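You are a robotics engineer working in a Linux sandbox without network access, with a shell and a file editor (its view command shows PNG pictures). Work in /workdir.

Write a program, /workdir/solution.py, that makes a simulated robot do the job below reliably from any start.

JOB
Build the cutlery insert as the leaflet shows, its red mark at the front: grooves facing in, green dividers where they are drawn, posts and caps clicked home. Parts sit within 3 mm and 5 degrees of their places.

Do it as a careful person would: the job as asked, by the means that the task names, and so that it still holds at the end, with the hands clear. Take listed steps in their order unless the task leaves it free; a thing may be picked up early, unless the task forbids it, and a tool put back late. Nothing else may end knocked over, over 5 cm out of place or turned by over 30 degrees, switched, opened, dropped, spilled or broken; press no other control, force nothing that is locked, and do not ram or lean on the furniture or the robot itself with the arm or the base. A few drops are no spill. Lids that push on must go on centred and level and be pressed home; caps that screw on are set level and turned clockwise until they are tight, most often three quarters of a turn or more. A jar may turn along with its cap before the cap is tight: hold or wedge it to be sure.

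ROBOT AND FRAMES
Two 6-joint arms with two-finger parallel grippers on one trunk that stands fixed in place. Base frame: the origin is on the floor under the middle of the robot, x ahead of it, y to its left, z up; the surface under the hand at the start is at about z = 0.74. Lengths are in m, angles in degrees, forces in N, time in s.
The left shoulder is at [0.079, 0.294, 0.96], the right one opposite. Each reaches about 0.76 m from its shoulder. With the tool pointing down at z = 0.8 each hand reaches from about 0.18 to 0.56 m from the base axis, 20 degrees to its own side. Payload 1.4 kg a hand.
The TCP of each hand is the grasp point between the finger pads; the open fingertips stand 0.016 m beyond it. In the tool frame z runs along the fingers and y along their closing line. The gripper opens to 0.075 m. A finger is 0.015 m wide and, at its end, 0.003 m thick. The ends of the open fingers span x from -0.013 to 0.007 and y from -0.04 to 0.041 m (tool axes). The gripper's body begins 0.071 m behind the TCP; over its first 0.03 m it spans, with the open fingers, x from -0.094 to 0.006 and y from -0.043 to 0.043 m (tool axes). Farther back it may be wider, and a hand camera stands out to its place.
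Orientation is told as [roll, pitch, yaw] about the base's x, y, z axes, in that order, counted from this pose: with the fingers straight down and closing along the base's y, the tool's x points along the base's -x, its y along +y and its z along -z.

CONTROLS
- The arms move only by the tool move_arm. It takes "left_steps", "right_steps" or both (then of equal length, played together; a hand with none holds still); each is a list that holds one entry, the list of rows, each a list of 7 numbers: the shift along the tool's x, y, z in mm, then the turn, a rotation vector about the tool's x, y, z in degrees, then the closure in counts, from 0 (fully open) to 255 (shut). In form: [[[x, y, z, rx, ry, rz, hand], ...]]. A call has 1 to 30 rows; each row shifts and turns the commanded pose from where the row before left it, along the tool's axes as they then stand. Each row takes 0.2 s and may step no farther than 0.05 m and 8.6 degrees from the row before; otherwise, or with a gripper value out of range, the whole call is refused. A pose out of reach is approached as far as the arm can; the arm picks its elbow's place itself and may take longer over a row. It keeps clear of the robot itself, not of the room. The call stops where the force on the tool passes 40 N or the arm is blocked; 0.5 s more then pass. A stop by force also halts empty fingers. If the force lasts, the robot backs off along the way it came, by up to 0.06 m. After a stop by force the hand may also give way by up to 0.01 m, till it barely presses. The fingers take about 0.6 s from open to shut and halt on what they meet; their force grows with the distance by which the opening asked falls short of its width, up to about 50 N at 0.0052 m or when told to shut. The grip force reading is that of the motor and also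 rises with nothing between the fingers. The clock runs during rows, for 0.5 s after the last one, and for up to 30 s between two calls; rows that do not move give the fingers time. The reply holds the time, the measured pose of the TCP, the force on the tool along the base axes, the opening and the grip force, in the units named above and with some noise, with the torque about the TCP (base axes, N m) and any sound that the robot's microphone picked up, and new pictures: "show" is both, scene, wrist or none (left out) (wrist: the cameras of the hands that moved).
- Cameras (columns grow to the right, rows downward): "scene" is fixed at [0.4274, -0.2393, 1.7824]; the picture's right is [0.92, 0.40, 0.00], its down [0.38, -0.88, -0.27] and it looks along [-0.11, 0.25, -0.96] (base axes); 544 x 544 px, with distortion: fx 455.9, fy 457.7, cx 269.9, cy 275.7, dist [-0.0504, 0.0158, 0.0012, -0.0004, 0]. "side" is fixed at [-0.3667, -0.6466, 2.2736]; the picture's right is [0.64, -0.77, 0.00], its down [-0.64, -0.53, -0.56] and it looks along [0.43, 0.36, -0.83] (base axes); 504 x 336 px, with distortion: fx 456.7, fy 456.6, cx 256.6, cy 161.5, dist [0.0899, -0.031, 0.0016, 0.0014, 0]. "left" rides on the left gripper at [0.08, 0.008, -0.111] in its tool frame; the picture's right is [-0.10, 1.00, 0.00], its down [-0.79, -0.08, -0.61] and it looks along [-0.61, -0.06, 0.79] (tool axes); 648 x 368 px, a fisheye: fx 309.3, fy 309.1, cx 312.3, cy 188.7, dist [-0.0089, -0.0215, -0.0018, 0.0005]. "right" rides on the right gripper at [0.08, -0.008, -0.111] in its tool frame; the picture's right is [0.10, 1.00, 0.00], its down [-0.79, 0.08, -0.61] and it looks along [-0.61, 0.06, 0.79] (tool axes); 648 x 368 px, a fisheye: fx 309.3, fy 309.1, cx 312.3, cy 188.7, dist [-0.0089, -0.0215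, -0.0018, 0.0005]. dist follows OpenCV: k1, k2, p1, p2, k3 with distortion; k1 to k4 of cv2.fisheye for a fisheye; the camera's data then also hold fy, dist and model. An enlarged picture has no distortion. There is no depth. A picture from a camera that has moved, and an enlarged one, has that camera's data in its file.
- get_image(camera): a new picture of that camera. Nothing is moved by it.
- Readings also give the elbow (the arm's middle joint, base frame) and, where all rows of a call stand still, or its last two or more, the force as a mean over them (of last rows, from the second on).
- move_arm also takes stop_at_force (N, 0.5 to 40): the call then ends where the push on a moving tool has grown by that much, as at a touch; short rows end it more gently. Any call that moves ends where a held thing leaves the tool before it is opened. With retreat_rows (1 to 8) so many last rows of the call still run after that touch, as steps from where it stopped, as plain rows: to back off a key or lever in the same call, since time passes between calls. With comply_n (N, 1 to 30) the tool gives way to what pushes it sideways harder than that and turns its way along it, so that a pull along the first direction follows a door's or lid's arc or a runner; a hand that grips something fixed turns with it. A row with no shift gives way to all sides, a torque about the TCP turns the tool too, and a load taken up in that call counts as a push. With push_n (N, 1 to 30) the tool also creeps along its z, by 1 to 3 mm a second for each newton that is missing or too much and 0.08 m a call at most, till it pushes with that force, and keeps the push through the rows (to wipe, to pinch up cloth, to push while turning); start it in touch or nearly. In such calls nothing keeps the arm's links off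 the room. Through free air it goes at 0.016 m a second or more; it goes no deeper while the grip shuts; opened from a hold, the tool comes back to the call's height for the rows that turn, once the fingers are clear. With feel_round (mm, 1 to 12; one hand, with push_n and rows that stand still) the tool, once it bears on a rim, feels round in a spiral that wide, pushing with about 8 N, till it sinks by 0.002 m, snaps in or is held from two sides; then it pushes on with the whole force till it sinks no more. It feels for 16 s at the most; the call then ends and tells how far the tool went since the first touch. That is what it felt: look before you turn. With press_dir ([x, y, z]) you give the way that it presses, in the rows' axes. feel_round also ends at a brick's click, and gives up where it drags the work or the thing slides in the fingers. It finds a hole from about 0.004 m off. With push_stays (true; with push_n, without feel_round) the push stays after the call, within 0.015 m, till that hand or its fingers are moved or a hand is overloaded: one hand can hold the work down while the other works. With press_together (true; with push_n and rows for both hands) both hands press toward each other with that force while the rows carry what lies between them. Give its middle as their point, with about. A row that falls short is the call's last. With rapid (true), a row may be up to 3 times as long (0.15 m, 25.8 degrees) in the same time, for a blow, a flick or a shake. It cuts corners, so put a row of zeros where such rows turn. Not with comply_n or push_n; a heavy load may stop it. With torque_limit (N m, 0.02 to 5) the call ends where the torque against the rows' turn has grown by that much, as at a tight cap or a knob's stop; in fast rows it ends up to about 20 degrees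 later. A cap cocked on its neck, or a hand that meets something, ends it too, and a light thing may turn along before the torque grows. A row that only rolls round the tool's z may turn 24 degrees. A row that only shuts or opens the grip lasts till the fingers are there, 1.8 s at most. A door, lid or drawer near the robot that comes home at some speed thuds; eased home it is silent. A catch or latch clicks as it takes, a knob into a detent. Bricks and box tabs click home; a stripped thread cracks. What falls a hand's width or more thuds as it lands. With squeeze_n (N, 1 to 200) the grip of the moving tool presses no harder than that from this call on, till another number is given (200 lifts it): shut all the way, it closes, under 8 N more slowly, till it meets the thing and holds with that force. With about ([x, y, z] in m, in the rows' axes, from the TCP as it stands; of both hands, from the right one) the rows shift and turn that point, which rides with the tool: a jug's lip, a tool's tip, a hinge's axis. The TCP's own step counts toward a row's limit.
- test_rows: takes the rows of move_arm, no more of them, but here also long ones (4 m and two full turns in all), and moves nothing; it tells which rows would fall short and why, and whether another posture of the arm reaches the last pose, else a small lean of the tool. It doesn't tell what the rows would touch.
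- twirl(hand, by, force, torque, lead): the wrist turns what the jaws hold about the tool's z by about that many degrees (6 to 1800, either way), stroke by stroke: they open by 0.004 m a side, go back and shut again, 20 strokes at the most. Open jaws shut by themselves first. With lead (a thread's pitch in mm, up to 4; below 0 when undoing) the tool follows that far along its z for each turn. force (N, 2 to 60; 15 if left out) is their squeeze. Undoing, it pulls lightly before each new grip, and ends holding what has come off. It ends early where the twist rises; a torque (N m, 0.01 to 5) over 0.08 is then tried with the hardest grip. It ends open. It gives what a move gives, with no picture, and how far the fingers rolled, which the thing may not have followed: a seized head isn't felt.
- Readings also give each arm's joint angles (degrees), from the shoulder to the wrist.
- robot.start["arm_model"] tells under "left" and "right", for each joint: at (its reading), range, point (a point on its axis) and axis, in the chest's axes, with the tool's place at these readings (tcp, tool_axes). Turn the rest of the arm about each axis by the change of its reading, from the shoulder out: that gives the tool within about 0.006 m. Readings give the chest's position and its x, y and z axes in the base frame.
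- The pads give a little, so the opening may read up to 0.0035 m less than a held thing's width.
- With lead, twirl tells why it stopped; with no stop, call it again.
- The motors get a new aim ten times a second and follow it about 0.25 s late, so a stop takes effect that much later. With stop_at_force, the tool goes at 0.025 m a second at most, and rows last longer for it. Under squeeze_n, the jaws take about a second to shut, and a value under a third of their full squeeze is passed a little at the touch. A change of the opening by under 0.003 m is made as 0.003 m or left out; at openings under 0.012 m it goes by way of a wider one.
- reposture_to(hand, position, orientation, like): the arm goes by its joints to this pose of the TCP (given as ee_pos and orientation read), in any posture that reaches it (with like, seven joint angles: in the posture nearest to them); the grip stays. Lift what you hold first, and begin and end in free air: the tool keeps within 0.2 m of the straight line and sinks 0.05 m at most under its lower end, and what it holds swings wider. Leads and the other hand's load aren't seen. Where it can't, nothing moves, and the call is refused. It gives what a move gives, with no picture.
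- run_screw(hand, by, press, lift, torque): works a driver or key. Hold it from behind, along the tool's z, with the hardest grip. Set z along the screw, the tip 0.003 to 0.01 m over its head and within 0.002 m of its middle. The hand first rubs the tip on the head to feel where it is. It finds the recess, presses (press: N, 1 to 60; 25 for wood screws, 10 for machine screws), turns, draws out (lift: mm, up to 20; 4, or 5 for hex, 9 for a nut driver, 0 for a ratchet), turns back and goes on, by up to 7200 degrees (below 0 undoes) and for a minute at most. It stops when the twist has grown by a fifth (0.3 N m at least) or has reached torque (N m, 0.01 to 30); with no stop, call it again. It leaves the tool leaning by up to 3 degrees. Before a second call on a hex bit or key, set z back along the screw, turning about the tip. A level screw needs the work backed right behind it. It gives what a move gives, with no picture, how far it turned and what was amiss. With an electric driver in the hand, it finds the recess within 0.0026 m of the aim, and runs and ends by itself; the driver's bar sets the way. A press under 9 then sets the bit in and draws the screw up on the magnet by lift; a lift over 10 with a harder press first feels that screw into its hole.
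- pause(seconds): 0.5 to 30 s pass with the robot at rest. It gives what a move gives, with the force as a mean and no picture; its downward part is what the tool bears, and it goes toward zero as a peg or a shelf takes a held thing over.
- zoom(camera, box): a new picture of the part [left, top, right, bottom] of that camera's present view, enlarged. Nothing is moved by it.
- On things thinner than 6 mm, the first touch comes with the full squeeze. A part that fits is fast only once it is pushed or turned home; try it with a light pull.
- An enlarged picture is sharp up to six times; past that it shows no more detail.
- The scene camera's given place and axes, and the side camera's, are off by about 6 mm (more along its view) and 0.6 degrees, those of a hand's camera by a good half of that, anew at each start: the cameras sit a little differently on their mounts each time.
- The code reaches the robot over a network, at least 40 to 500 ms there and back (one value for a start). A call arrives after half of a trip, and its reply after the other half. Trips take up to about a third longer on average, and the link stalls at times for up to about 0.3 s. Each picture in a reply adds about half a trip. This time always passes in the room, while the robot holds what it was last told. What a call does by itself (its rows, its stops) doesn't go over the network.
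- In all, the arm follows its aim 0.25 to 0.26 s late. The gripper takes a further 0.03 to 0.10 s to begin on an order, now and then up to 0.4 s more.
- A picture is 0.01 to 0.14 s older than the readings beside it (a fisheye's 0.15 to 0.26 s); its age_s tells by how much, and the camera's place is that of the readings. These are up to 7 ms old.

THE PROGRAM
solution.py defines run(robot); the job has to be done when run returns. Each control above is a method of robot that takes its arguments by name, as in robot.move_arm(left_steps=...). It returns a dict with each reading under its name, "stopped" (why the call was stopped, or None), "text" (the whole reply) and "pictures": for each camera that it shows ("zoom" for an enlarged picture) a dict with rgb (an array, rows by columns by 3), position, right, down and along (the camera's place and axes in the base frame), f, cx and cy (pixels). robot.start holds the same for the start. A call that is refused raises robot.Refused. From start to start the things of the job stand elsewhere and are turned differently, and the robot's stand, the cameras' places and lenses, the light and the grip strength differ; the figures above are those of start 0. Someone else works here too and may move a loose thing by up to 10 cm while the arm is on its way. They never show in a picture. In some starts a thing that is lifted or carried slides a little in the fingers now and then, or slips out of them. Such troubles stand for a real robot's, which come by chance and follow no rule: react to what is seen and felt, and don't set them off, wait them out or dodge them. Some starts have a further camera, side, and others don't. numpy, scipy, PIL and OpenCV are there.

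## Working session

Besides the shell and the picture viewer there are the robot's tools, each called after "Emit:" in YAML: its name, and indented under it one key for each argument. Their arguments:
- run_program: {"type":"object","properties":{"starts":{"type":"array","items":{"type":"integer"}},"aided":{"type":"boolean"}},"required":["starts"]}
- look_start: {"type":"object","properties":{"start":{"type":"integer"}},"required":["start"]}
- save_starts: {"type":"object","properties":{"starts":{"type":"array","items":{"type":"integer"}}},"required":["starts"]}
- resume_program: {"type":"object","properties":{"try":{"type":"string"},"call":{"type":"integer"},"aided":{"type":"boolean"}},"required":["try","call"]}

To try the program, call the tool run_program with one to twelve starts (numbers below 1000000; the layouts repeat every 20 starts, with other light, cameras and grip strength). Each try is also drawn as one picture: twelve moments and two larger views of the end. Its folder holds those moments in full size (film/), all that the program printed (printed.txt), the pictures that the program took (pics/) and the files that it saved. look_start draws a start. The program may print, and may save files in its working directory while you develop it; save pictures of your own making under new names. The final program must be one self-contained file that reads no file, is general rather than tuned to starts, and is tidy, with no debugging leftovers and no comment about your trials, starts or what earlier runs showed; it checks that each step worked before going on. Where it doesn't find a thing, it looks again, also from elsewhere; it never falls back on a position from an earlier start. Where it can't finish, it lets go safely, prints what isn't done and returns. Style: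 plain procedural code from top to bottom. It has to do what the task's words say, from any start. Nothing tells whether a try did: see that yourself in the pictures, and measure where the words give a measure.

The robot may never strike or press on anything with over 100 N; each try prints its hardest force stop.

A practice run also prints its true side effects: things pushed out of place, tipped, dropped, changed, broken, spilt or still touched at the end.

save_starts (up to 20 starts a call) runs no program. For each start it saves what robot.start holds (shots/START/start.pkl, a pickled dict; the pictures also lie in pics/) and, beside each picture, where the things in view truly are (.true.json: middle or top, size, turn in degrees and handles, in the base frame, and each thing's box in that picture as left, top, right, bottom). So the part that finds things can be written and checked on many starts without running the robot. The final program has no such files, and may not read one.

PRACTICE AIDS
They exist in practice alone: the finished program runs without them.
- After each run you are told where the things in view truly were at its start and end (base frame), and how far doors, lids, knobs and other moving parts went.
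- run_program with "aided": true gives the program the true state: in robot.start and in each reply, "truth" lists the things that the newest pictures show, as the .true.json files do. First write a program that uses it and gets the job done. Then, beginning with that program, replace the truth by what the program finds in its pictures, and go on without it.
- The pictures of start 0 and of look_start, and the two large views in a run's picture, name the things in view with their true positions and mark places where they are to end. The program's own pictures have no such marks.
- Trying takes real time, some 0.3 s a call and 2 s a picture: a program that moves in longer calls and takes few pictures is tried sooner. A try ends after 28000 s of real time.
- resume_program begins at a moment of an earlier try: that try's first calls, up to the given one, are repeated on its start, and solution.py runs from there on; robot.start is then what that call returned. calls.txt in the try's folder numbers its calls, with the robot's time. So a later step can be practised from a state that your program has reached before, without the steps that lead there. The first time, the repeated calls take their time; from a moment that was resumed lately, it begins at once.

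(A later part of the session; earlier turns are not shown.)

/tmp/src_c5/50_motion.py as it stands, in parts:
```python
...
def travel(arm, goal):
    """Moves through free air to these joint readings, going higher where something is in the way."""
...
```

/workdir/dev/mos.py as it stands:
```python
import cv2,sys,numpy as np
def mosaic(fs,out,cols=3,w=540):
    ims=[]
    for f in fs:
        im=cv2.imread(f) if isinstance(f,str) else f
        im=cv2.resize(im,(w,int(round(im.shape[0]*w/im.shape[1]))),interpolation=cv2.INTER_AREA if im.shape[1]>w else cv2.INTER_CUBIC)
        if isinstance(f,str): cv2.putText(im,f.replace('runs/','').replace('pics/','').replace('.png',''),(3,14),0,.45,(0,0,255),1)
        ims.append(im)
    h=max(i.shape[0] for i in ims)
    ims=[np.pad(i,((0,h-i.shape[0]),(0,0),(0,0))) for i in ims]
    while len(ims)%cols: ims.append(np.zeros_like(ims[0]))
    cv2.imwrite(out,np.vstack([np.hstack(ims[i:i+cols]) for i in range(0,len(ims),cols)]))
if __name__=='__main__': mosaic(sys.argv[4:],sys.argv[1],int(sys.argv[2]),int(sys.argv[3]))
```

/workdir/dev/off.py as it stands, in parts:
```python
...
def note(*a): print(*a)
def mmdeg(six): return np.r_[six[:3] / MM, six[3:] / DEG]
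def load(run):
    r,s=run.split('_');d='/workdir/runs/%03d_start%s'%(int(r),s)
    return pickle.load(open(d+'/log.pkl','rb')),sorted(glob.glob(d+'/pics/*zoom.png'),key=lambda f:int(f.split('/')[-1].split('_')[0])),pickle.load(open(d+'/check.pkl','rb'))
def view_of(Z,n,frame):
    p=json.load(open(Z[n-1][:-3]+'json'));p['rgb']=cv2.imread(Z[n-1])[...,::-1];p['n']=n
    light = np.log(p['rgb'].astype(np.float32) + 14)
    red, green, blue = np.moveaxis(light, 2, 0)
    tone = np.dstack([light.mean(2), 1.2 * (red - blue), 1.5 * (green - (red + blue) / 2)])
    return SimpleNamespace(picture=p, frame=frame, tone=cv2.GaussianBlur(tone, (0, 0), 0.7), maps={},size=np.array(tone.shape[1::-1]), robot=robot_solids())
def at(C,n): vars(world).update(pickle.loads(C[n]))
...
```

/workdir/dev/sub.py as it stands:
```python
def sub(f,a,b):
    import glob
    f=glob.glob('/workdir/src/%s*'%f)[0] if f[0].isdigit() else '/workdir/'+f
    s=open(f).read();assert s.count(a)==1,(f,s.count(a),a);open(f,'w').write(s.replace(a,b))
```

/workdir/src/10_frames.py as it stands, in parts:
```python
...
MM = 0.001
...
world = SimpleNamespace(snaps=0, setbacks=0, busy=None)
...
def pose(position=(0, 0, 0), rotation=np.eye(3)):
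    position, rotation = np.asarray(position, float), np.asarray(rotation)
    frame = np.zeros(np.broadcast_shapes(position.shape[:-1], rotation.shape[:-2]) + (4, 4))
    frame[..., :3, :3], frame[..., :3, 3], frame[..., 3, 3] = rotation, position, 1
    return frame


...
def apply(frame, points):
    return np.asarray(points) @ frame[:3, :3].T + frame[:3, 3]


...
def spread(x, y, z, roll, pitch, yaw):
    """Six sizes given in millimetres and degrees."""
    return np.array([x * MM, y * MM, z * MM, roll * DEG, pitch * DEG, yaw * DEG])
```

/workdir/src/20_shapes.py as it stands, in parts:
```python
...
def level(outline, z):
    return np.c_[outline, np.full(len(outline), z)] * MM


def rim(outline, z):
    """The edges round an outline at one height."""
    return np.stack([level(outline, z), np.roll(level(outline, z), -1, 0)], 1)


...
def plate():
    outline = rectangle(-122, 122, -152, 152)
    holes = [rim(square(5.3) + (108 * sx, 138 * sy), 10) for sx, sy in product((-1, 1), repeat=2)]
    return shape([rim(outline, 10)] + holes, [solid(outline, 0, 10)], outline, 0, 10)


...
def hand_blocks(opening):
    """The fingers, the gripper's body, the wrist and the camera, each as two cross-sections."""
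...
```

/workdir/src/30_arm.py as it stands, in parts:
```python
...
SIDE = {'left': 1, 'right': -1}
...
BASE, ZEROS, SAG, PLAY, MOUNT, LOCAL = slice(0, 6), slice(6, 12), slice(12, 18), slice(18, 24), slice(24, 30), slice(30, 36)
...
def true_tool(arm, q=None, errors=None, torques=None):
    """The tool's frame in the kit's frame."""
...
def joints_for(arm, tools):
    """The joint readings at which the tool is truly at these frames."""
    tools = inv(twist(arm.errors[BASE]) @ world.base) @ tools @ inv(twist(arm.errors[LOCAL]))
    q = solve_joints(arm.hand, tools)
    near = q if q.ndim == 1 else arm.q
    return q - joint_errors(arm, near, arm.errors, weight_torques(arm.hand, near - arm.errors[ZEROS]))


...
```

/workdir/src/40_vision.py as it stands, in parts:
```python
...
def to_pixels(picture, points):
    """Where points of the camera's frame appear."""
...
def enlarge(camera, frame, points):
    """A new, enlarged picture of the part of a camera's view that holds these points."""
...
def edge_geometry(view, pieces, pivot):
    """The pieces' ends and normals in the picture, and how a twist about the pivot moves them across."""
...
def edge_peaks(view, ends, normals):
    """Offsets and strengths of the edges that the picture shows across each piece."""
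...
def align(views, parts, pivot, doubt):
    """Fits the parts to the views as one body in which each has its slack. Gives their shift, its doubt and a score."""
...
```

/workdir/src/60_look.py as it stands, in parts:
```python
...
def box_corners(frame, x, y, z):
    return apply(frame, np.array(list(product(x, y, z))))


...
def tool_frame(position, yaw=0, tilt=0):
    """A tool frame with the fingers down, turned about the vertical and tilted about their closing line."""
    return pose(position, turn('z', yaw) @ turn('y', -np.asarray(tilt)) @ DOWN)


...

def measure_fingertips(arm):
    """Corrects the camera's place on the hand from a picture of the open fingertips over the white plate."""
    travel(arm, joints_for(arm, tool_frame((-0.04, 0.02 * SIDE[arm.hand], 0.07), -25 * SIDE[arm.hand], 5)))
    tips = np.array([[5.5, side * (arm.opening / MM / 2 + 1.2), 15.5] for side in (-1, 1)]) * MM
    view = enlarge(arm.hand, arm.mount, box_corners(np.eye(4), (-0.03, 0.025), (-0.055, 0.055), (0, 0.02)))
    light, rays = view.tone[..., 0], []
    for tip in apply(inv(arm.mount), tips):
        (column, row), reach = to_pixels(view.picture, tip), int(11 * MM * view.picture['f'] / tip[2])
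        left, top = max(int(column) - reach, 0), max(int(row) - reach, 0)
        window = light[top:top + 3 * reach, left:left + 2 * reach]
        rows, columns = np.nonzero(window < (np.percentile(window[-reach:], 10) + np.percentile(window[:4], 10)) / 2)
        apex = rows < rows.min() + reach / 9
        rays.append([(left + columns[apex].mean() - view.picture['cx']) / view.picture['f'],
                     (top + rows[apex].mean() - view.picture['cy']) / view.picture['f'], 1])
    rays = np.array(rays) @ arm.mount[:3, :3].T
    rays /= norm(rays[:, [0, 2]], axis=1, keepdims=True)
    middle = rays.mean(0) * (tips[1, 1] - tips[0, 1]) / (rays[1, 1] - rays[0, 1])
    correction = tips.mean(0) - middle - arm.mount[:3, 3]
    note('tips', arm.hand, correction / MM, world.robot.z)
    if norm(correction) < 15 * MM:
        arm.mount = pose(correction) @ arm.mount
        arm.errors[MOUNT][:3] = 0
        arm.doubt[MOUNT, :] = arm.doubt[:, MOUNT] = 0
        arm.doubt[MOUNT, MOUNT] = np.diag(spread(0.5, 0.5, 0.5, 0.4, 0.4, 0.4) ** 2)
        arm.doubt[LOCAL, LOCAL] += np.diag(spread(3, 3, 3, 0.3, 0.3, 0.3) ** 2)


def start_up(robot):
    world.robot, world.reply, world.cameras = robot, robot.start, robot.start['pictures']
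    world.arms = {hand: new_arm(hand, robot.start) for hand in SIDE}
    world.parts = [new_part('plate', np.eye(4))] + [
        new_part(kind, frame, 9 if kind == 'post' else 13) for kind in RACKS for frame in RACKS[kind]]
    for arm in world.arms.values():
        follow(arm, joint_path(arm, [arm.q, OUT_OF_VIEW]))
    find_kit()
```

View /workdir/v/b.png

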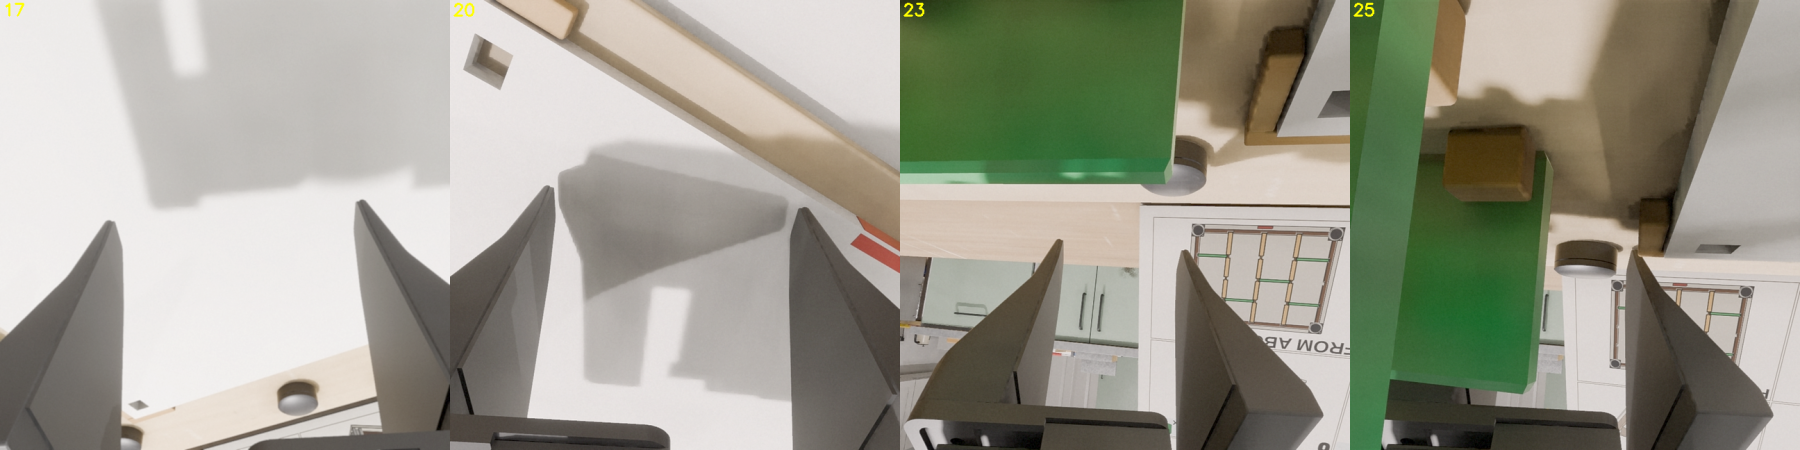

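View /workdir/v/a.png

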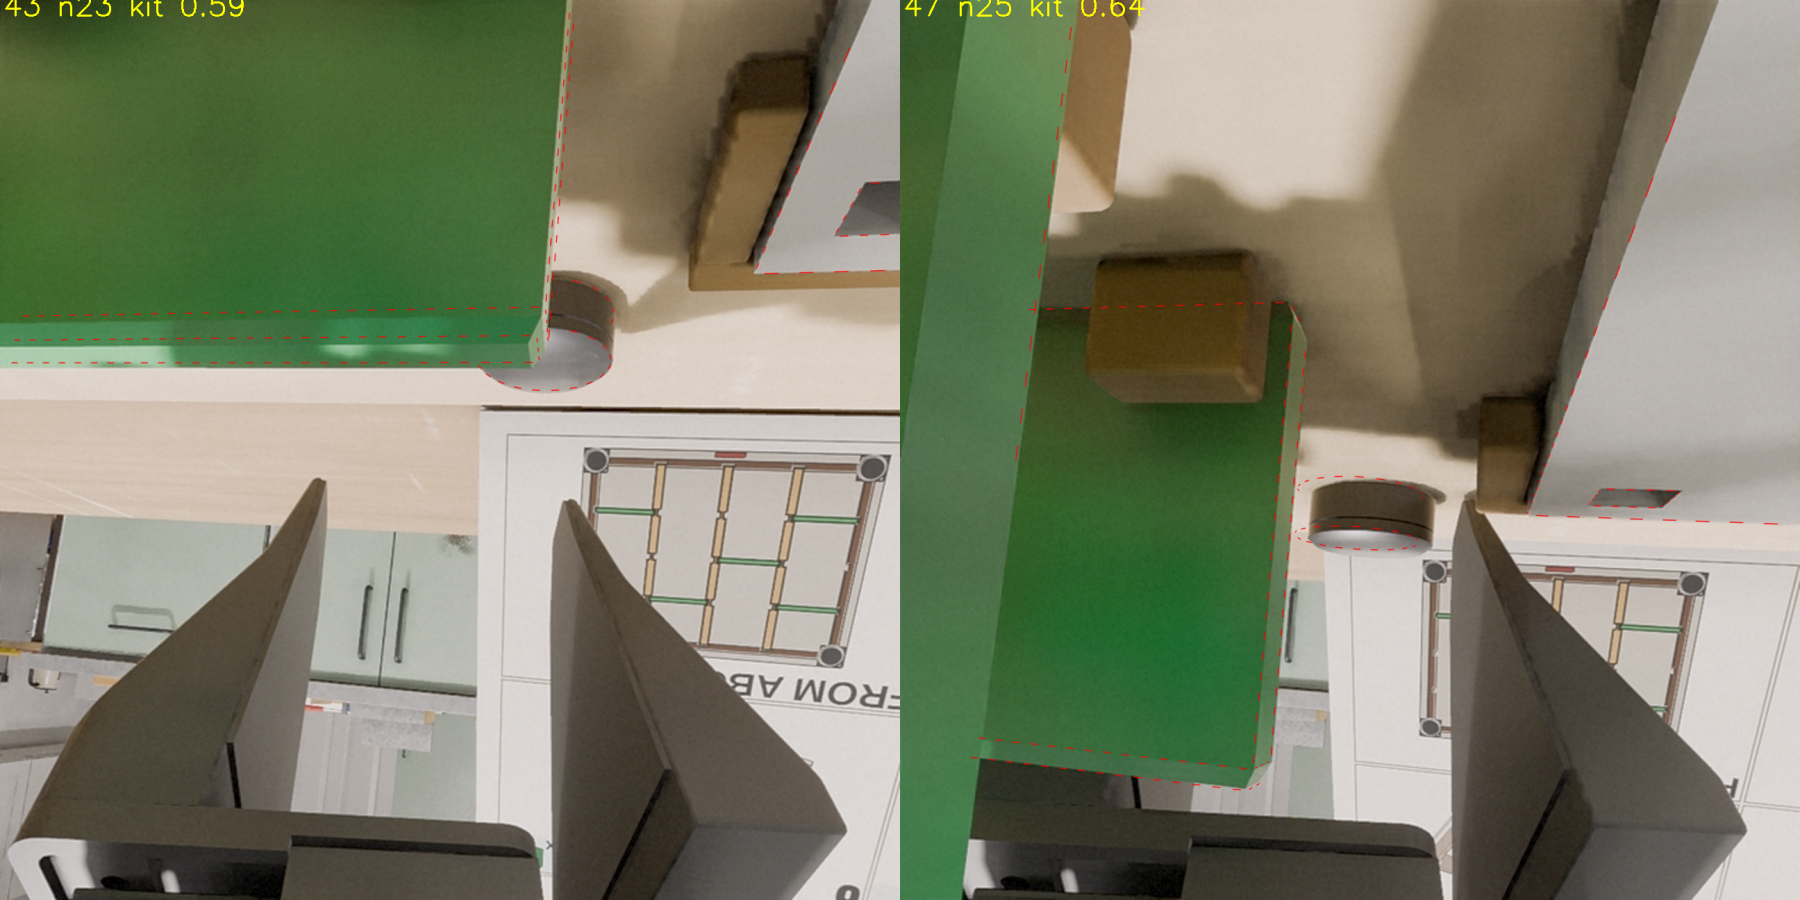

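```bash
cd /workdir/dev; cat > t7.py <<'E'
from off import *
import sys
ims=[]
for run,hand,n in (('20_30','right',20),('20_35','right',20),('20_31','left',17),('20_22','right',20)):
    L,Z,C=load(run); at(C,min(C)); arm=world.arms[hand]
    v=view_of(Z,n,arm.mount)
    im=(255*(cv2.resize(v.picture['rgb'][...,::-1].copy(),None,fx=1,fy=1)/255.)**.6).astype(np.uint8)
    for (low,z0),(high,z1) in hand_blocks(75)[:8]:
        for e in (*rim(low,z0),*rim(high,z1),*np.stack([level(low,z0),level(high,z1)],1)):
            p,q=to_pixels(v.picture,apply(inv(arm.mount),e))
            cv2.line(im,tuple(int(a) for a in p),tuple(int(a) for a in q),(0,255,0),1,cv2.LINE_AA)
    ims.append(im); print(run,arm.mount[:3,3]/MM,mmdeg(arm.errors[MOUNT]),v.picture['f'])
cv2.imwrite('../v/a.png',np.vstack([np.hstack(ims[:2]),np.hstack(ims[2:])]))
E
python3 t7.py
```

```text
20_30 [  83.14  -13.07 -119.64] [-0.19  0.38  0.8  -0.01  0.07  0.05] 684.2
20_35 [  78.02  -11.32 -102.92] [ 0.18  0.45 -0.79 -0.02 -0.05  0.03] 676.8
20_31 [  80.46    4.54 -104.33] [-0.02  0.33 -0.56  0.05 -0.13  0.14] 680.0
20_22 [  81.82  -11.72 -114.41] [-0.12  0.33  0.34 -0.01  0.04 -0.02] 681.3
```

View /workdir/v/a.png

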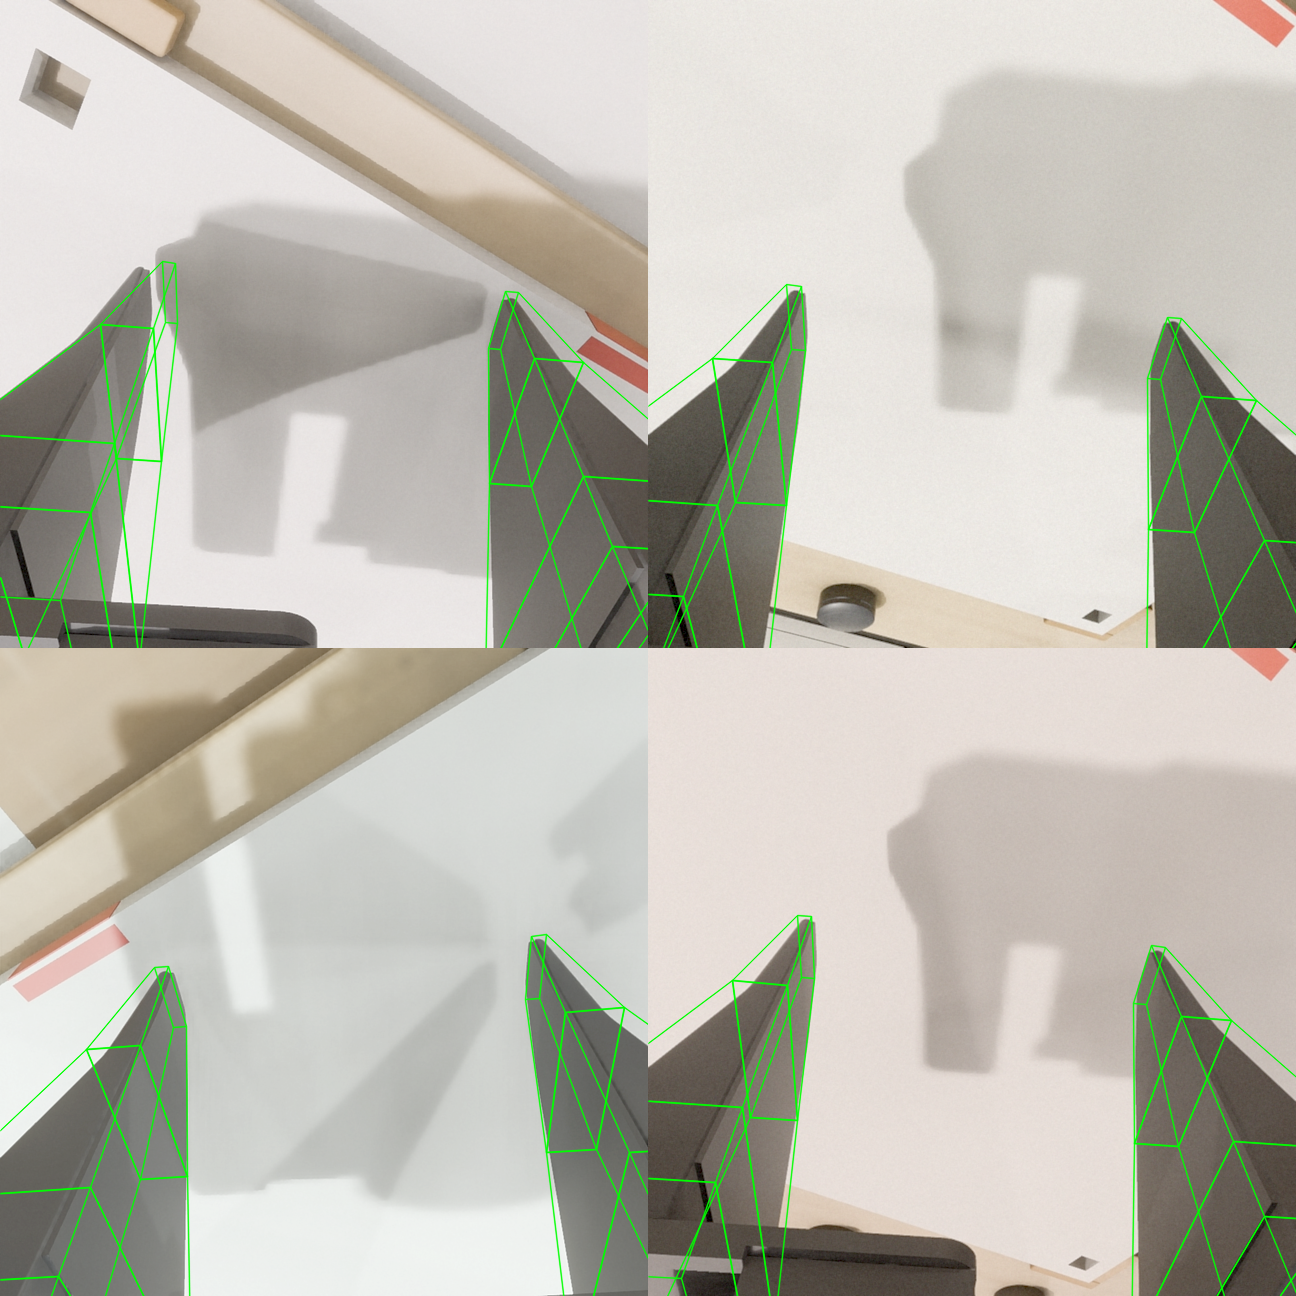

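```bash
cd /workdir/dev; cat > t7.py <<'E'
from off import *
import sys
inner=[];outer=[]
for s in (22,25,26,27,28,29,31,32,33,35,39):
  L,Z,C=load('20_%d'%s); at(C,min(C))
  for e in L:
    if e['k']=='note' and e['text'].startswith('tips'):
        hand=e['text'].split()[1];n=int(e['text'].split()[-1]);arm=world.arms[hand]
        v=view_of(Z,n,arm.mount);w=arm.opening/MM/2
        for side in (-1,1):
            for kind,zs in (('in',np.arange(14,-32,-2.)),('out',np.arange(14,-32,-2.))):
                if kind=='in': P=lambda z:np.c_[np.interp(-z,(-16,10,42),(-9,-29,-57)),0*z+side*w,z]*MM
                else: P=lambda z:np.c_[0*z+7,side*(w+np.interp(-z,(-16,10,42),(2.5,8,22))),z]*MM
                pieces=np.stack([P(zs+.7),P(zs-.7)],1)
                ends,normals,slopes=edge_geometry(v,pieces,np.eye(4))
                o,st=edge_peaks(v,ends,normals)
                best=o[np.arange(len(o)),st.argmax(1)]/slopes[:,1]*side/MM
                ok=((ends>12)&(ends<636)).all((1,2))
                (inner if kind=='in' else outer).append(np.where(ok,best,np.nan))
print(np.arange(14,-32,-2.))
for a in (inner,outer):
    a=np.array(a);m=np.nanmedian(a,0);print(m);print(np.nanmedian(abs(a-m),0));print(np.nanmedian(a[0::2],0)-np.nanmedian(a[1::2],0))
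E
python3 t7.py 2>&1 | grep -v Warn
```

```text
  a=np.array(a);m=np.nanmedian(a,0);print(m);print(np.nanmedian(abs(a-m),0));print(np.nanmedian(a[0::2],0)-np.nanmedian(a[1::2],0))
[ 14.  12.  10.   8.   6.   4.   2.   0.  -2.  -4.  -6.  -8. -10. -12. -14. -16. -18. -20. -22. -24. -26. -28. -30.]
[0.24 0.2  0.16 0.1  0.05 0.02 0.04 0.14 0.21 0.28 0.35 0.42 0.5  0.61 0.73 0.81 0.93 0.95 0.98 1.01 1.06 0.94 0.25]
[0.24 0.23 0.2  0.21 0.21 0.18 0.2  0.21 0.2  0.21 0.22 0.24 0.24 0.25 0.27 0.25 0.27 0.23 0.26 0.32 0.31 0.5  0.63]
[ 0.19  0.14  0.14  0.16  0.15  0.15  0.18  0.17  0.15  0.13  0.15  0.17  0.22  0.16  0.14  0.16  0.22  0.28  0.27  0.07 -0.09  0.02 -0.29]
[-1.26 -1.32 -1.37 -1.44 -1.49 -1.55 -1.58 -1.57 -1.59  0.    0.    0.    0.    0.    0.    0.    0.    0.    0.    0.    0.    0.    0.  ]
[0.15 0.15 0.15 0.16 0.17 0.17 0.17 0.18 0.29 0.46 0.   0.   0.   0.   0.   0.   0.   0.   0.   0.   0.   0.   0.  ]
[ 0.1   0.08  0.01 -0.01  0.01  0.01  0.04  0.02 -0.03 -1.2  -0.49 -0.52  0.    0.    0.    0.    0.    0.    0.    0.    0.    0.     nan]
```

```bash
cd /workdir/dev; sed -i 's/np.interp(-z,(-16,10,42),(2.5,8,22))/np.interp(-z,(-16,10,42),(1.3,6.1,14))/' t7.py; python3 t7.py 2>&1 | tail -3
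```

```text
[-0.08  0.04  0.03  0.03  0.02  0.   -0.01 -0.01 -0.03 -0.05 -0.07 -0.08 -0.11 -0.08  0.13  0.43  0.73  1.    1.23  0.79  0.    0.    0.  ]
[0.16 0.14 0.14 0.15 0.16 0.16 0.17 0.19 0.18 0.19 0.19 0.19 0.23 0.24 0.26 0.26 0.27 0.3  0.34 0.71 0.64 0.46 0.27]
[ 0.12  0.08  0.06  0.03 -0.    0.   -0.01  0.01  0.    0.01  0.02  0.03  0.03  0.04  0.05  0.05  0.05  0.04 -0.07 -0.3  -0.44 -1.16  0.  ]
```

```bash
cd /workdir; python3 - <<'E'
import re
s=open('src/60_look.py').read()
a=s.index('def measure_fingertips');b=s.index('def start_up')
s=s[:a]+'''def fit_fingertips(arm, view):
    """How far the open fingertips lie from where the view should show them, and how well they fit."""
    outline = np.array([[(7, 6.1, -10), (7, 1.5, 15)], [(5, 0.2, 16), (-8, 0.2, 16)], [(-10, 0.2, 14.7), (-27, 0.3, -7.4)]])
    edges = np.concatenate([(outline * MM + (0, arm.opening / 2, 0)) * (1, side, 1) for side in (-1, 1)])
    view.robot = view.robot[:0]
    tool = view.frame @ inv(arm.mount)
    fingers = SimpleNamespace(pose=tool, slack=np.zeros(6), shape=SimpleNamespace(edges=edges, solids=view.robot))
    shift, _, score = align([view], [fingers], view.frame, np.diag(spread(3, 3, 4.5, 0.01, 0.01, 0.01) ** 2))
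    return (inv(tool) @ shift @ tool)[:3, 3], score


def measure_fingertips(arm):
    """Corrects the camera's place on the hand from a picture of the open fingertips over the white plate."""
    for x, yaw in ((-0.04, 25), (-0.02, 10), (-0.05, 40)):
        travel(arm, joints_for(arm, tool_frame((x, 0.02 * SIDE[arm.hand], 0.07), -yaw * SIDE[arm.hand], 5)))
        tips = box_corners(true_tool(arm), (-0.03, 0.025), (-0.055, 0.055), (0, 0.02))
        error, score = fit_fingertips(arm, enlarge(arm.hand, true_tool(arm) @ arm.mount, tips))
        note('tips', arm.hand, -error / MM, round(score, 2), world.robot.z)
        if score > 0.6:
            arm.mount = pose(-error) @ arm.mount
            arm.errors[MOUNT][:3] = arm.doubt[MOUNT, :] = arm.doubt[:, MOUNT] = 0
            arm.doubt[MOUNT, MOUNT] = np.diag(spread(0.5, 0.5, 0.5, 0.4, 0.4, 0.4) ** 2)
            arm.doubt[LOCAL, LOCAL] += np.diag(spread(3, 3, 3, 0.3, 0.3, 0.3) ** 2)
            return


'''+s[b:]
open('src/60_look.py','w').write(s)
E
cd dev; cat > t7.py <<'E'
from off import *
import sys,re
D=[]
for s in (22,25,26,27,28,29,30,31,32,33,35,39):
  L,Z,C=load('20_%d'%s); at(C,min(C))
  for e in L:
    if e['k']=='note' and e['text'].startswith('tips'):
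        hand=e['text'].split()[1];n=int(e['text'].split()[-1]);arm=world.arms[hand]
        c=np.array(re.findall(r'\[(.*)\]',e['text'])[0].split(),float)
        arm.mount=pose(-c*MM)@arm.mount
        v=view_of(Z,n,true_tool(arm)@arm.mount)
        err,sc=fit_fingertips(arm,v);D.append(-err/MM-c)
        print(s,hand,c,-err/MM-c,round(sc,2))
print(np.median(D,0))
E
python3 t7.py
```

```text
22 left [ 2.1  -2.27  2.35] [ 0.06  0.27 -0.28] 0.82
22 right [ 0.68 -3.47 -3.4 ] [ 0.14  0.11 -0.68] 0.78
25 left [-0.21 -0.07 -2.39] [ 0.11  0.07 -0.51] 0.81
25 right [-6.36 -3.53  3.19] [ 0.08 -0.38  0.29] 0.78
26 left [ 0.52 -1.15  3.6 ] [ 0.21 -0.07 -0.86] 0.81
26 right [ 1.78 -0.58  1.1 ] [ 0.06 -0.24 -0.98] 0.84
27 left [-4.15 -1.67  5.85] [ 0.09  0.21 -0.01] 0.81
27 right [1.04 0.13 1.11] [ 0.14  0.21 -0.59] 0.79
28 left [-4.01 -0.49  0.1 ] [ 0.19 -0.   -0.33] 0.78
28 right [-3.66 -1.    4.25] [ 0.77  0.22 -1.05] 0.77
29 left [-0.41  1.08  3.34] [ 0.16 -0.06 -0.77] 0.8
29 right [1.12 1.57 0.07] [ 0.18  0.25 -0.58] 0.8
30 left [ 1.4  -1.34  2.7 ] [ 0.14  0.21 -0.42] 0.83
30 right [ 2.02 -5.09 -8.45] [-5.42  3.91 10.37] 0.8
31 left [ 0.33 -3.66  6.86] [ 0.28 -0.11 -1.04] 0.84
31 right [ 0.79 -1.09  0.54] [-1.55  0.13  2.76] 0.7
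32 left [-0.23 -0.71  1.01] [ 0.04  0.22 -0.37] 0.84
32 right [-1.42  4.58 -0.83] [ 0.25  0.04 -0.68] 0.81
33 left [-0.22  0.46  5.68] [ 0.17  0.2  -1.03] 0.8
33 right [-2.49  2.04  3.82] [ 0.17 -0.27 -0.6 ] 0.81
35 left [-3.93  3.63  0.19] [-0.05  0.23 -0.09] 0.76
35 right [-1.6  -3.47  8.04] [ 0.01 -0.22 -0.03] 0.76
39 left [-3.02 -1.8   4.59] [ 0.18  0.03 -0.54] 0.8
39 right [4.46 0.22 1.34] [ 0.18  0.16 -0.99] 0.82
[ 0.14  0.12 -0.56]
```

```bash
cd /workdir; python3 - <<'E'
import sys;sys.path.insert(0,'dev')
from sub import sub
sub('60',"[[(7, 6.1, -10), (7, 1.5, 15)], [(5, 0.2, 16), (-8, 0.2, 16)], [(-10, 0.2, 14.7), (-27, 0.3, -7.4)]]","[[(7, 6.1, -10.5), (7, 1.5, 14.5)], [(5, 0.2, 15.5), (-8, 0.2, 15.5)], [(-10, 0.2, 14.2), (-27, 0.3, -8)]]")
E
cd dev; cat > t7.py <<'E'
from off import *
import sys,re
ims=[]
for s in (30,31,28):
  L,Z,C=load('20_%d'%s); at(C,min(C))
  for e in L:
    if e['k']=='note' and e['text'].startswith('tips right'):
        hand=e['text'].split()[1];n=int(e['text'].split()[-1]);arm=world.arms[hand]
        c=np.array(re.findall(r'\[(.*)\]',e['text'])[0].split(),float)
        arm.mount=pose(-c*MM)@arm.mount
        v=view_of(Z,n,true_tool(arm)@arm.mount)
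        err,sc=fit_fingertips(arm,v);arm.mount=pose(-err)@arm.mount
        im=(255*(v.picture['rgb'][...,::-1]/255.)**.6).astype(np.uint8).copy()
        outline = np.array([[(7, 6.1, -10.5), (7, 1.5, 14.5)], [(5, 0.2, 15.5), (-8, 0.2, 15.5)], [(-10, 0.2, 14.2), (-27, 0.3, -8)]])
        for e in np.concatenate([(outline * MM + (0, arm.opening / 2, 0)) * (1, side, 1) for side in (-1, 1)]):
            p,q=to_pixels(v.picture,apply(inv(arm.mount),e))
            cv2.line(im,tuple(int(a*16) for a in p),tuple(int(a*16) for a in q),(0,255,0),1,cv2.LINE_AA,4)
        ims.append(im[200:560]);print(-err/MM-c,sc)
cv2.imwrite('../v/a.png',np.hstack(ims))
E
python3 t7.py
```

```text
[-5.39  3.9   9.75] 0.8013582884984545
[-1.54  0.13  2.2 ] 0.7031513935314098
[ 0.77  0.22 -1.57] 0.7701312923454774
```

View /workdir/v/a.png

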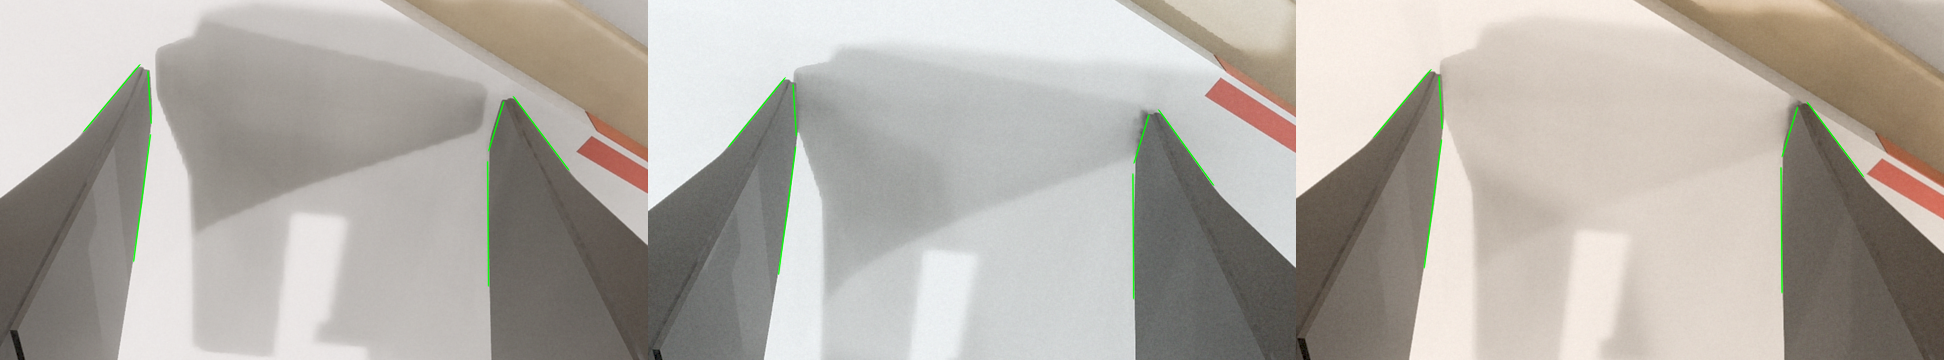

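```bash
cd /workdir; python3 - <<'E'
import sys;sys.path.insert(0,'dev')
from sub import sub
sub('60',"[[(7, 6.1, -10.5), (7, 1.5, 14.5)], [(5, 0.2, 15.5), (-8, 0.2, 15.5)], [(-10, 0.2, 14.2), (-27, 0.3, -8)]]","[[(7, 6.1, -9.5), (7, 1.5, 15.5)], [(5, 0.2, 16.5), (-8, 0.2, 16.5)], [(-10, 0.2, 15.2), (-27, 0.3, -7)]]")
sub('60',"""    for x, yaw in ((-0.04, 25), (-0.02, 10), (-0.05, 40)):
        travel(arm, joints_for(arm, tool_frame((x, 0.02 * SIDE[arm.hand], 0.07), -yaw * SIDE[arm.hand], 5)))""",
"""    for yaw in (25, 5, 45):
        travel(arm, joints_for(arm, tool_frame((-0.07, 0.06 * SIDE[arm.hand], 0.08), -yaw * SIDE[arm.hand], 15)))""")
E
python3 dev/show.py 20_25 100 170 -k note,fit,call | grep -v "kit " | cut -c1-220 | tail -32
```

```text
n112 checkpoint 112 calls+zooms
n112 carry post left 3.2 lean 0 w 26.0 grip [-6.06  0.   31.8 ] [  0. -55.   0.] to [ 108. -138.]
n117 [166] post 0.73 [ 0.1  -0.05  0.16  0.17  0.04  0.08] sd [0.59 0.27 0.14 0.33 0.35 0.34] [(66, 63)]
n122 gripped 25.2 [ 0.52  0.24 -0.19 -0.14 -0.16  0.06]
n125 [179] post 0.59 [-0.26 -0.32  0.51 -0.07  0.9  -0.21] sd [0.12 0.09 0.12 0.51 0.32 0.4 ] [(68, 41), (69, 29)]
n128 [183] post 0.63 [ 0.25  0.09 -0.25 -0.54 -1.09 -0.56] sd [0.23 0.06 0.25 0.38 0.75 0.3 ] [(70, 22), (71, 78)]
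n131 [187] post 0.70 [ 0.14  0.04 -0.12 -0.66 -0.25 -0.46] sd [0.19 0.06 0.24 0.27 0.68 0.26] [(72, 19), (73, 80)]
n134 hover [ 0.23  0.25 -4.37 -0.23  0.18 -0.55] [ 47.  62.  63.   9. 128.  31.]
n135 landed 3.7 [ 0.59 -0.74  3.77 -0.84 -0.23 -0.55] [-1.2, 0.5, -0.2]
n136 landed 6.4 [ 0.33 -0.93  6.43 -0.88 -0.25 -0.59] [-0.5, 0.9, 0.6]
n138 [202] post 0.69 [ 0.29  0.06 -0.44 -0.05 -0.28 -0.07] sd [0.2  0.07 0.27 0.28 0.78 0.26] [(75, 14), (76, 73)]
n138 seen in 6.3 [ 0.49 -0.83  6.36 -0.84  0.06 -0.67]
n139 pressed 20 4 False [-2.0, 2.4, 1.1] [-0.2  0.1  0.  -0.1 -0.1  0.1]
n140 pressed 26 5 False [3.4, -4.2, -0.6] [ 0.   0.3 -0.6  0.4  0.2  0.1]
n141 move_arm stopped in row 8 (left hand): the arm was blocked; the commanded pose is now the measured one ['stopped in row 8 (left hand): the arm was blocked; the commanded pose is now the measured one']
n142 pressed 32 6 False [0.2, -0.7, -1.1] [-0.2 -0.4  1.1 -1.4  0.3  0.4]
n142 seated [-0.45 -1.14 -3.34 -0.23  0.66 -1.1 ] [0.2, -0.7, -1.1]
n146 [216] post 0.69 [-0.34  0.68  1.4   0.08  0.26  0.04] sd [0.13 0.07 0.07 0.11 0.22 0.19] [(77, 75), (78, 121)]
n146 put post [-0.34  0.68  1.4   0.08  0.26  0.04]
n146 touch post right 0.8 [23. 52. 64. 40. 91. -2.] [0. 0. 0.]
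n151 [224] post 0.74 [ 0.14 -0.16 -0.07 -0.2   0.24 -0.64] sd [0.19 0.13 0.23 0.16 0.2  0.23] [(80, 127)]
n160 pressed 24 3 False [5.6, 1.8, 0.0] [-0.2  0.2  0.5 -1.2  0.4 -0.1]
n161 pressed 31 4 False [-0.2, -1.3, -1.7] [-0.4  2.2 -0.2 -2.1  0.4 -0. ]
n162 pressed 37 5 False [5.9, 1.6, -2.8] [-0.3  2.4 -0.9 -1.9  0.7 -0.1]
n165 [248] post 0.14 [ 0.01 -0.01  6.69  0.51 -0.77 -0.19] sd [0.18 0.16 0.17 0.21 0.27 0.2 ] [(82, 93), (83, 144)]
n165 [249] post 0.19 [ 1.34  0.3  10.28  2.51 -3.94  0.09] sd [0.16 0.14 0.13 0.19 0.22 0.24] [(82, 96), (83, 148)]
n165 [250] post 0.63 [-6.04 -2.63 28.97  1.94 -3.45  1.47] sd [0.13 0.12 0.1  0.11 0.13 0.16] [(82, 90), (83, 156)]
n165 put post [-6.04 -2.63 28.97  1.94 -3.45  1.47]
n165 touch post right 0.8 [23. 47. 67. 42. 91. -2.] [0. 0. 0.]
n169 [257] post 0.17 [-0.26  2.56  0.18 -0.66  1.63 -4.14] sd [0.32 0.23 0.26 0.3  0.39 0.36] [(85, 126)]
n169 [258] post 0.24 [ 7.78  6.15  0.27  0.18  0.76 -5.48] sd [0.27 0.18 0.25 0.27 0.35 0.32] [(85, 120)]
n169 ! trouble the post is not where it was
```

```bash
cd /workdir; python3 dev/show.py 20_35 915 1000 -k note,call | grep -E "carry|reach|trouble" | cut -c1-330; python3 dev/show.py 20_39 870 900 -k note,call | grep -E "carry|reach|trouble" | cut -c1-330;  python3 dev/show.py 20_31 1010 1015 -k note,call | grep -E "carry|reach|trouble" | cut -c1-330; cat dev/j.py; for s in 22 26 27 29 32; do python3 dev/show.py 20_$s -k note | grep "carry cap" | cut -c1-120; done
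```

```text
n916 carry cap left 0.0 lean 0 w 28.0 grip [-0.   -1.87 19.05] [90. -5.  0.] to [-108. -138.]
n922 move_arm None ["left hand out of reach, approached as far as the arm can: row 3 (row 3: the arm would meet the robot's body; short by 0.003 m and 0.0 degrees)"]
n923 ! trouble the left arm was stopped: out of reach
n927 carry cap left 0.0 lean 0 w 28.0 grip [-2.68  0.72 19.47] [-15. -10.  -0.] to [-108. -138.]
n961 carry cap left 0.0 lean 0 w 28.0 grip [-1.62 -0.93 19.05] [30. -5.  0.] to [-108.  138.]
n967 move_arm None ["left hand out of reach, approached as far as the arm can: row 2 (row 2: the arm would meet the robot's body; short by 0.004 m and 0.0 degrees)"]
n968 ! trouble the left arm was stopped: out of reach
n972 carry cap left 0.0 lean 0 w 28.0 grip [-1.62 -0.93 19.05] [30. -5.  0.] to [-108.  138.]
n887 move_arm None ["right hand out of reach, approached as far as the arm can: row 1 (row 1: the arm can't take that pose from this posture; short by 0.023 m and 3.0 degrees)"]
n888 ! trouble the right arm was stopped: out of reach
n890 carry green divider right 3.6 lean 0 w 6.0 grip [-7.28  0.15 41.95] [  0.37 -39.93   0.3 ] to [-52.  103.5]
n1012 move_arm None ['right hand out of reach, approached as far as the arm can: row 1 (row 1: the arm is stretched; short by 0.037 m and 5.0 degrees)']
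n1013 ! trouble the right arm was stopped: out of reach
import sys,pickle,re
r,s=sys.argv[1].split('_');L=pickle.load(open('runs/%03d_start%s/log.pkl'%(int(r),s),'rb'));h=sys.argv[2]
for e in L:
    if e['k']=='call' and int(sys.argv[3])<=e['n']<=int(sys.argv[4]):
        d=dict(l.split(': ',1) for l in e['text'].split('\n') if ': ' in l)
        print(e['n'],d.get('time_s'),*[d.get(h+k) for k in ('_joint angles','_ee_pos','_contact_force','_grip_width')])
n29 carry cap right 0.7 lean 0 w 28.0 grip [-6.38 -1.71 19.86] [ 15. -30.   0.] to [-190. -180.]
n50 carry cap left 1.0 lean 0 w 28.0 grip [-7.55  0.   19.62] [  0. -35.   0.] to [-190.   40.]
n78 carry cap left 1.0 lean 0 w 28.0 grip [-6.54  3.78 19.62] [-30. -35.   0.] to [-190.  -40.]
n698 carry cap right 0.4 lean 0 w 28.0 grip [ 4.88  2.82 19.96] [-150.  -25.    0.] to [ 108. -138.]
n735 carry cap left 0.0 lean 0 w 28.0 grip [-2.63 -2.63 19.77] [ 45. -15.  -0.] to [108. 138.]
n775 carry cap right 0.0 lean 0 w 28.0 grip [-2.77  0.   19.47] [  0. -10.   0.] to [-108. -138.]
n817 carry cap left 0.4 lean 0 w 28.0 grip [-5.64  0.   19.96] [  0. -25.   0.] to [-108.  138.]
n29 carry cap left 0.8 lean 0 w 28.0 grip [-6.38  1.71 19.86] [-15. -30.  -0.] to [-190.  110.]
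n53 carry cap right 1.0 lean 0 w 28.0 grip [-6.54 -3.78 19.62] [ 30. -35.  -0.] to [-190.  -40.]
n81 carry cap left 1.5 lean 0 w 28.0 grip [-7.34  4.24 19.26] [-30. -40.   0.] to [-190.   40.]
n739 carry cap right 0.2 lean 0 w 28.0 grip [ 4.67 -0.   19.93] [180. -20.   0.] to [ 108. -138.]
n773 carry cap left 0.4 lean 0 w 28.0 grip [ 3.99  3.99 19.96] [-135.  -25.    0.] to [108. 138.]
n804 carry cap right 0.0 lean 0 w 28.0 grip [ 2.68  0.72 19.47] [-165.  -10.    0.] to [-108. -138.]
n840 carry cap right 0.6 lean 0 w 28.0 grip [-6.6   0.   19.86] [  0. -30.   0.] to [-108.  138.]
n29 carry cap left 0.7 lean 0 w 28.0 grip [-6.38  1.71 19.86] [-15. -30.  -0.] to [-190.  110.]
n40 carry cap left 1.0 lean 0 w 28.0 grip [-6.38  1.71 19.86] [-15. -30.  -0.] to [-190.   40.]
n72 carry cap right 1.0 lean 0 w 28.0 grip [-6.54 -3.78 19.62] [ 30. -35.  -0.] to [-190. -180.]
n101 carry cap left 1.4 lean 0 w 28.0 grip [-8.19  2.19 19.26] [-15. -40.   0.] to [-190.  -40.]
n768 carry cap right 0.4 lean 0 w 28.0 grip [ 3.99  3.99 19.96] [-135.  -25.    0.] to [ 108. -138.]
n797 carry cap left 0.1 lean 0 w 28.0 grip [-3.59  0.96 19.77] [-15. -15.   0.] to [108. 138.]
n828 carry cap right 0.0 lean 0 w 28.0 grip [-2.68 -0.72 19.47] [ 15. -10.   0.] to [-108. -138.]
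n861 carry cap left 0.4 lean 0 w 28.0 grip [-5.64  0.   19.96] [  0. -25.   0.] to [-108.  138.]
n29 carry cap right 0.6 lean 0 w 28.0 grip [-6.38 -1.71 19.86] [ 15. -30.   0.] to [-190. -110.]
n57 carry cap left 0.9 lean 0 w 28.0 grip [-6.38  1.71 19.86] [-15. -30.  -0.] to [-190.   40.]
n86 carry cap left 1.3 lean 0 w 28.0 grip [-6.54  3.78 19.62] [-30. -35.   0.] to [-190.  -40.]
n772 carry cap right 0.4 lean 0 w 28.0 grip [ 4.88  2.82 19.96] [-150.  -25.    0.] to [ 108. -138.]
n800 carry cap left 0.0 lean 0 w 28.0 grip [ 3.59  0.96 19.77] [-165.  -15.    0.] to [108. 138.]
n828 carry cap left 0.0 lean 0 w 28.0 grip [-2.77  0.   19.47] [  0. -10.   0.] to [-108. -138.]
n861 carry cap left 0.2 lean 0 w 28.0 grip [-4.51 -1.21 19.93] [ 15. -20.   0.] to [-108.  138.]
n29 carry cap left 0.6 lean 0 w 28.0 grip [-6.38  1.71 19.86] [-15. -30.  -0.] to [-190.  110.]
n54 carry cap right 0.8 lean 0 w 28.0 grip [-6.38 -1.71 19.86] [ 15. -30.   0.] to [-190. -180.]
n79 carry cap left 1.0 lean 0 w 28.0 grip [-7.3   1.96 19.62] [-15. -35.   0.] to [-190.   40.]
n109 carry cap right 1.5 lean 0 w 28.0 grip [-7.34 -4.24 19.26] [ 30. -40.   0.] to [-190.  -40.]
n804 carry cap right 0.4 lean 0 w 28.0 grip [-5.45 -1.46 19.96] [ 15. -25.  -0.] to [ 108. -138.]
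n846 carry cap left 0.2 lean 0 w 28.0 grip [ 3.3   3.3  19.93] [-135.  -20.    0.] to [108. 138.]
n879 carry cap right 0.0 lean 0 w 28.0 grip [ 2.4   1.39 19.47] [-150.  -10.    0.] to [-108. -138.]
n914 carry cap left 0.0 lean 0 w 28.0 grip [-2.77  0.   19.47] [  0. -10.   0.] to [-108.  138.]
n927 carry cap left 0.0 lean 0 w 28.0 grip [-0.72 -2.68 19.47] [ 75. -10.   0.] to [-108.  138.]
```

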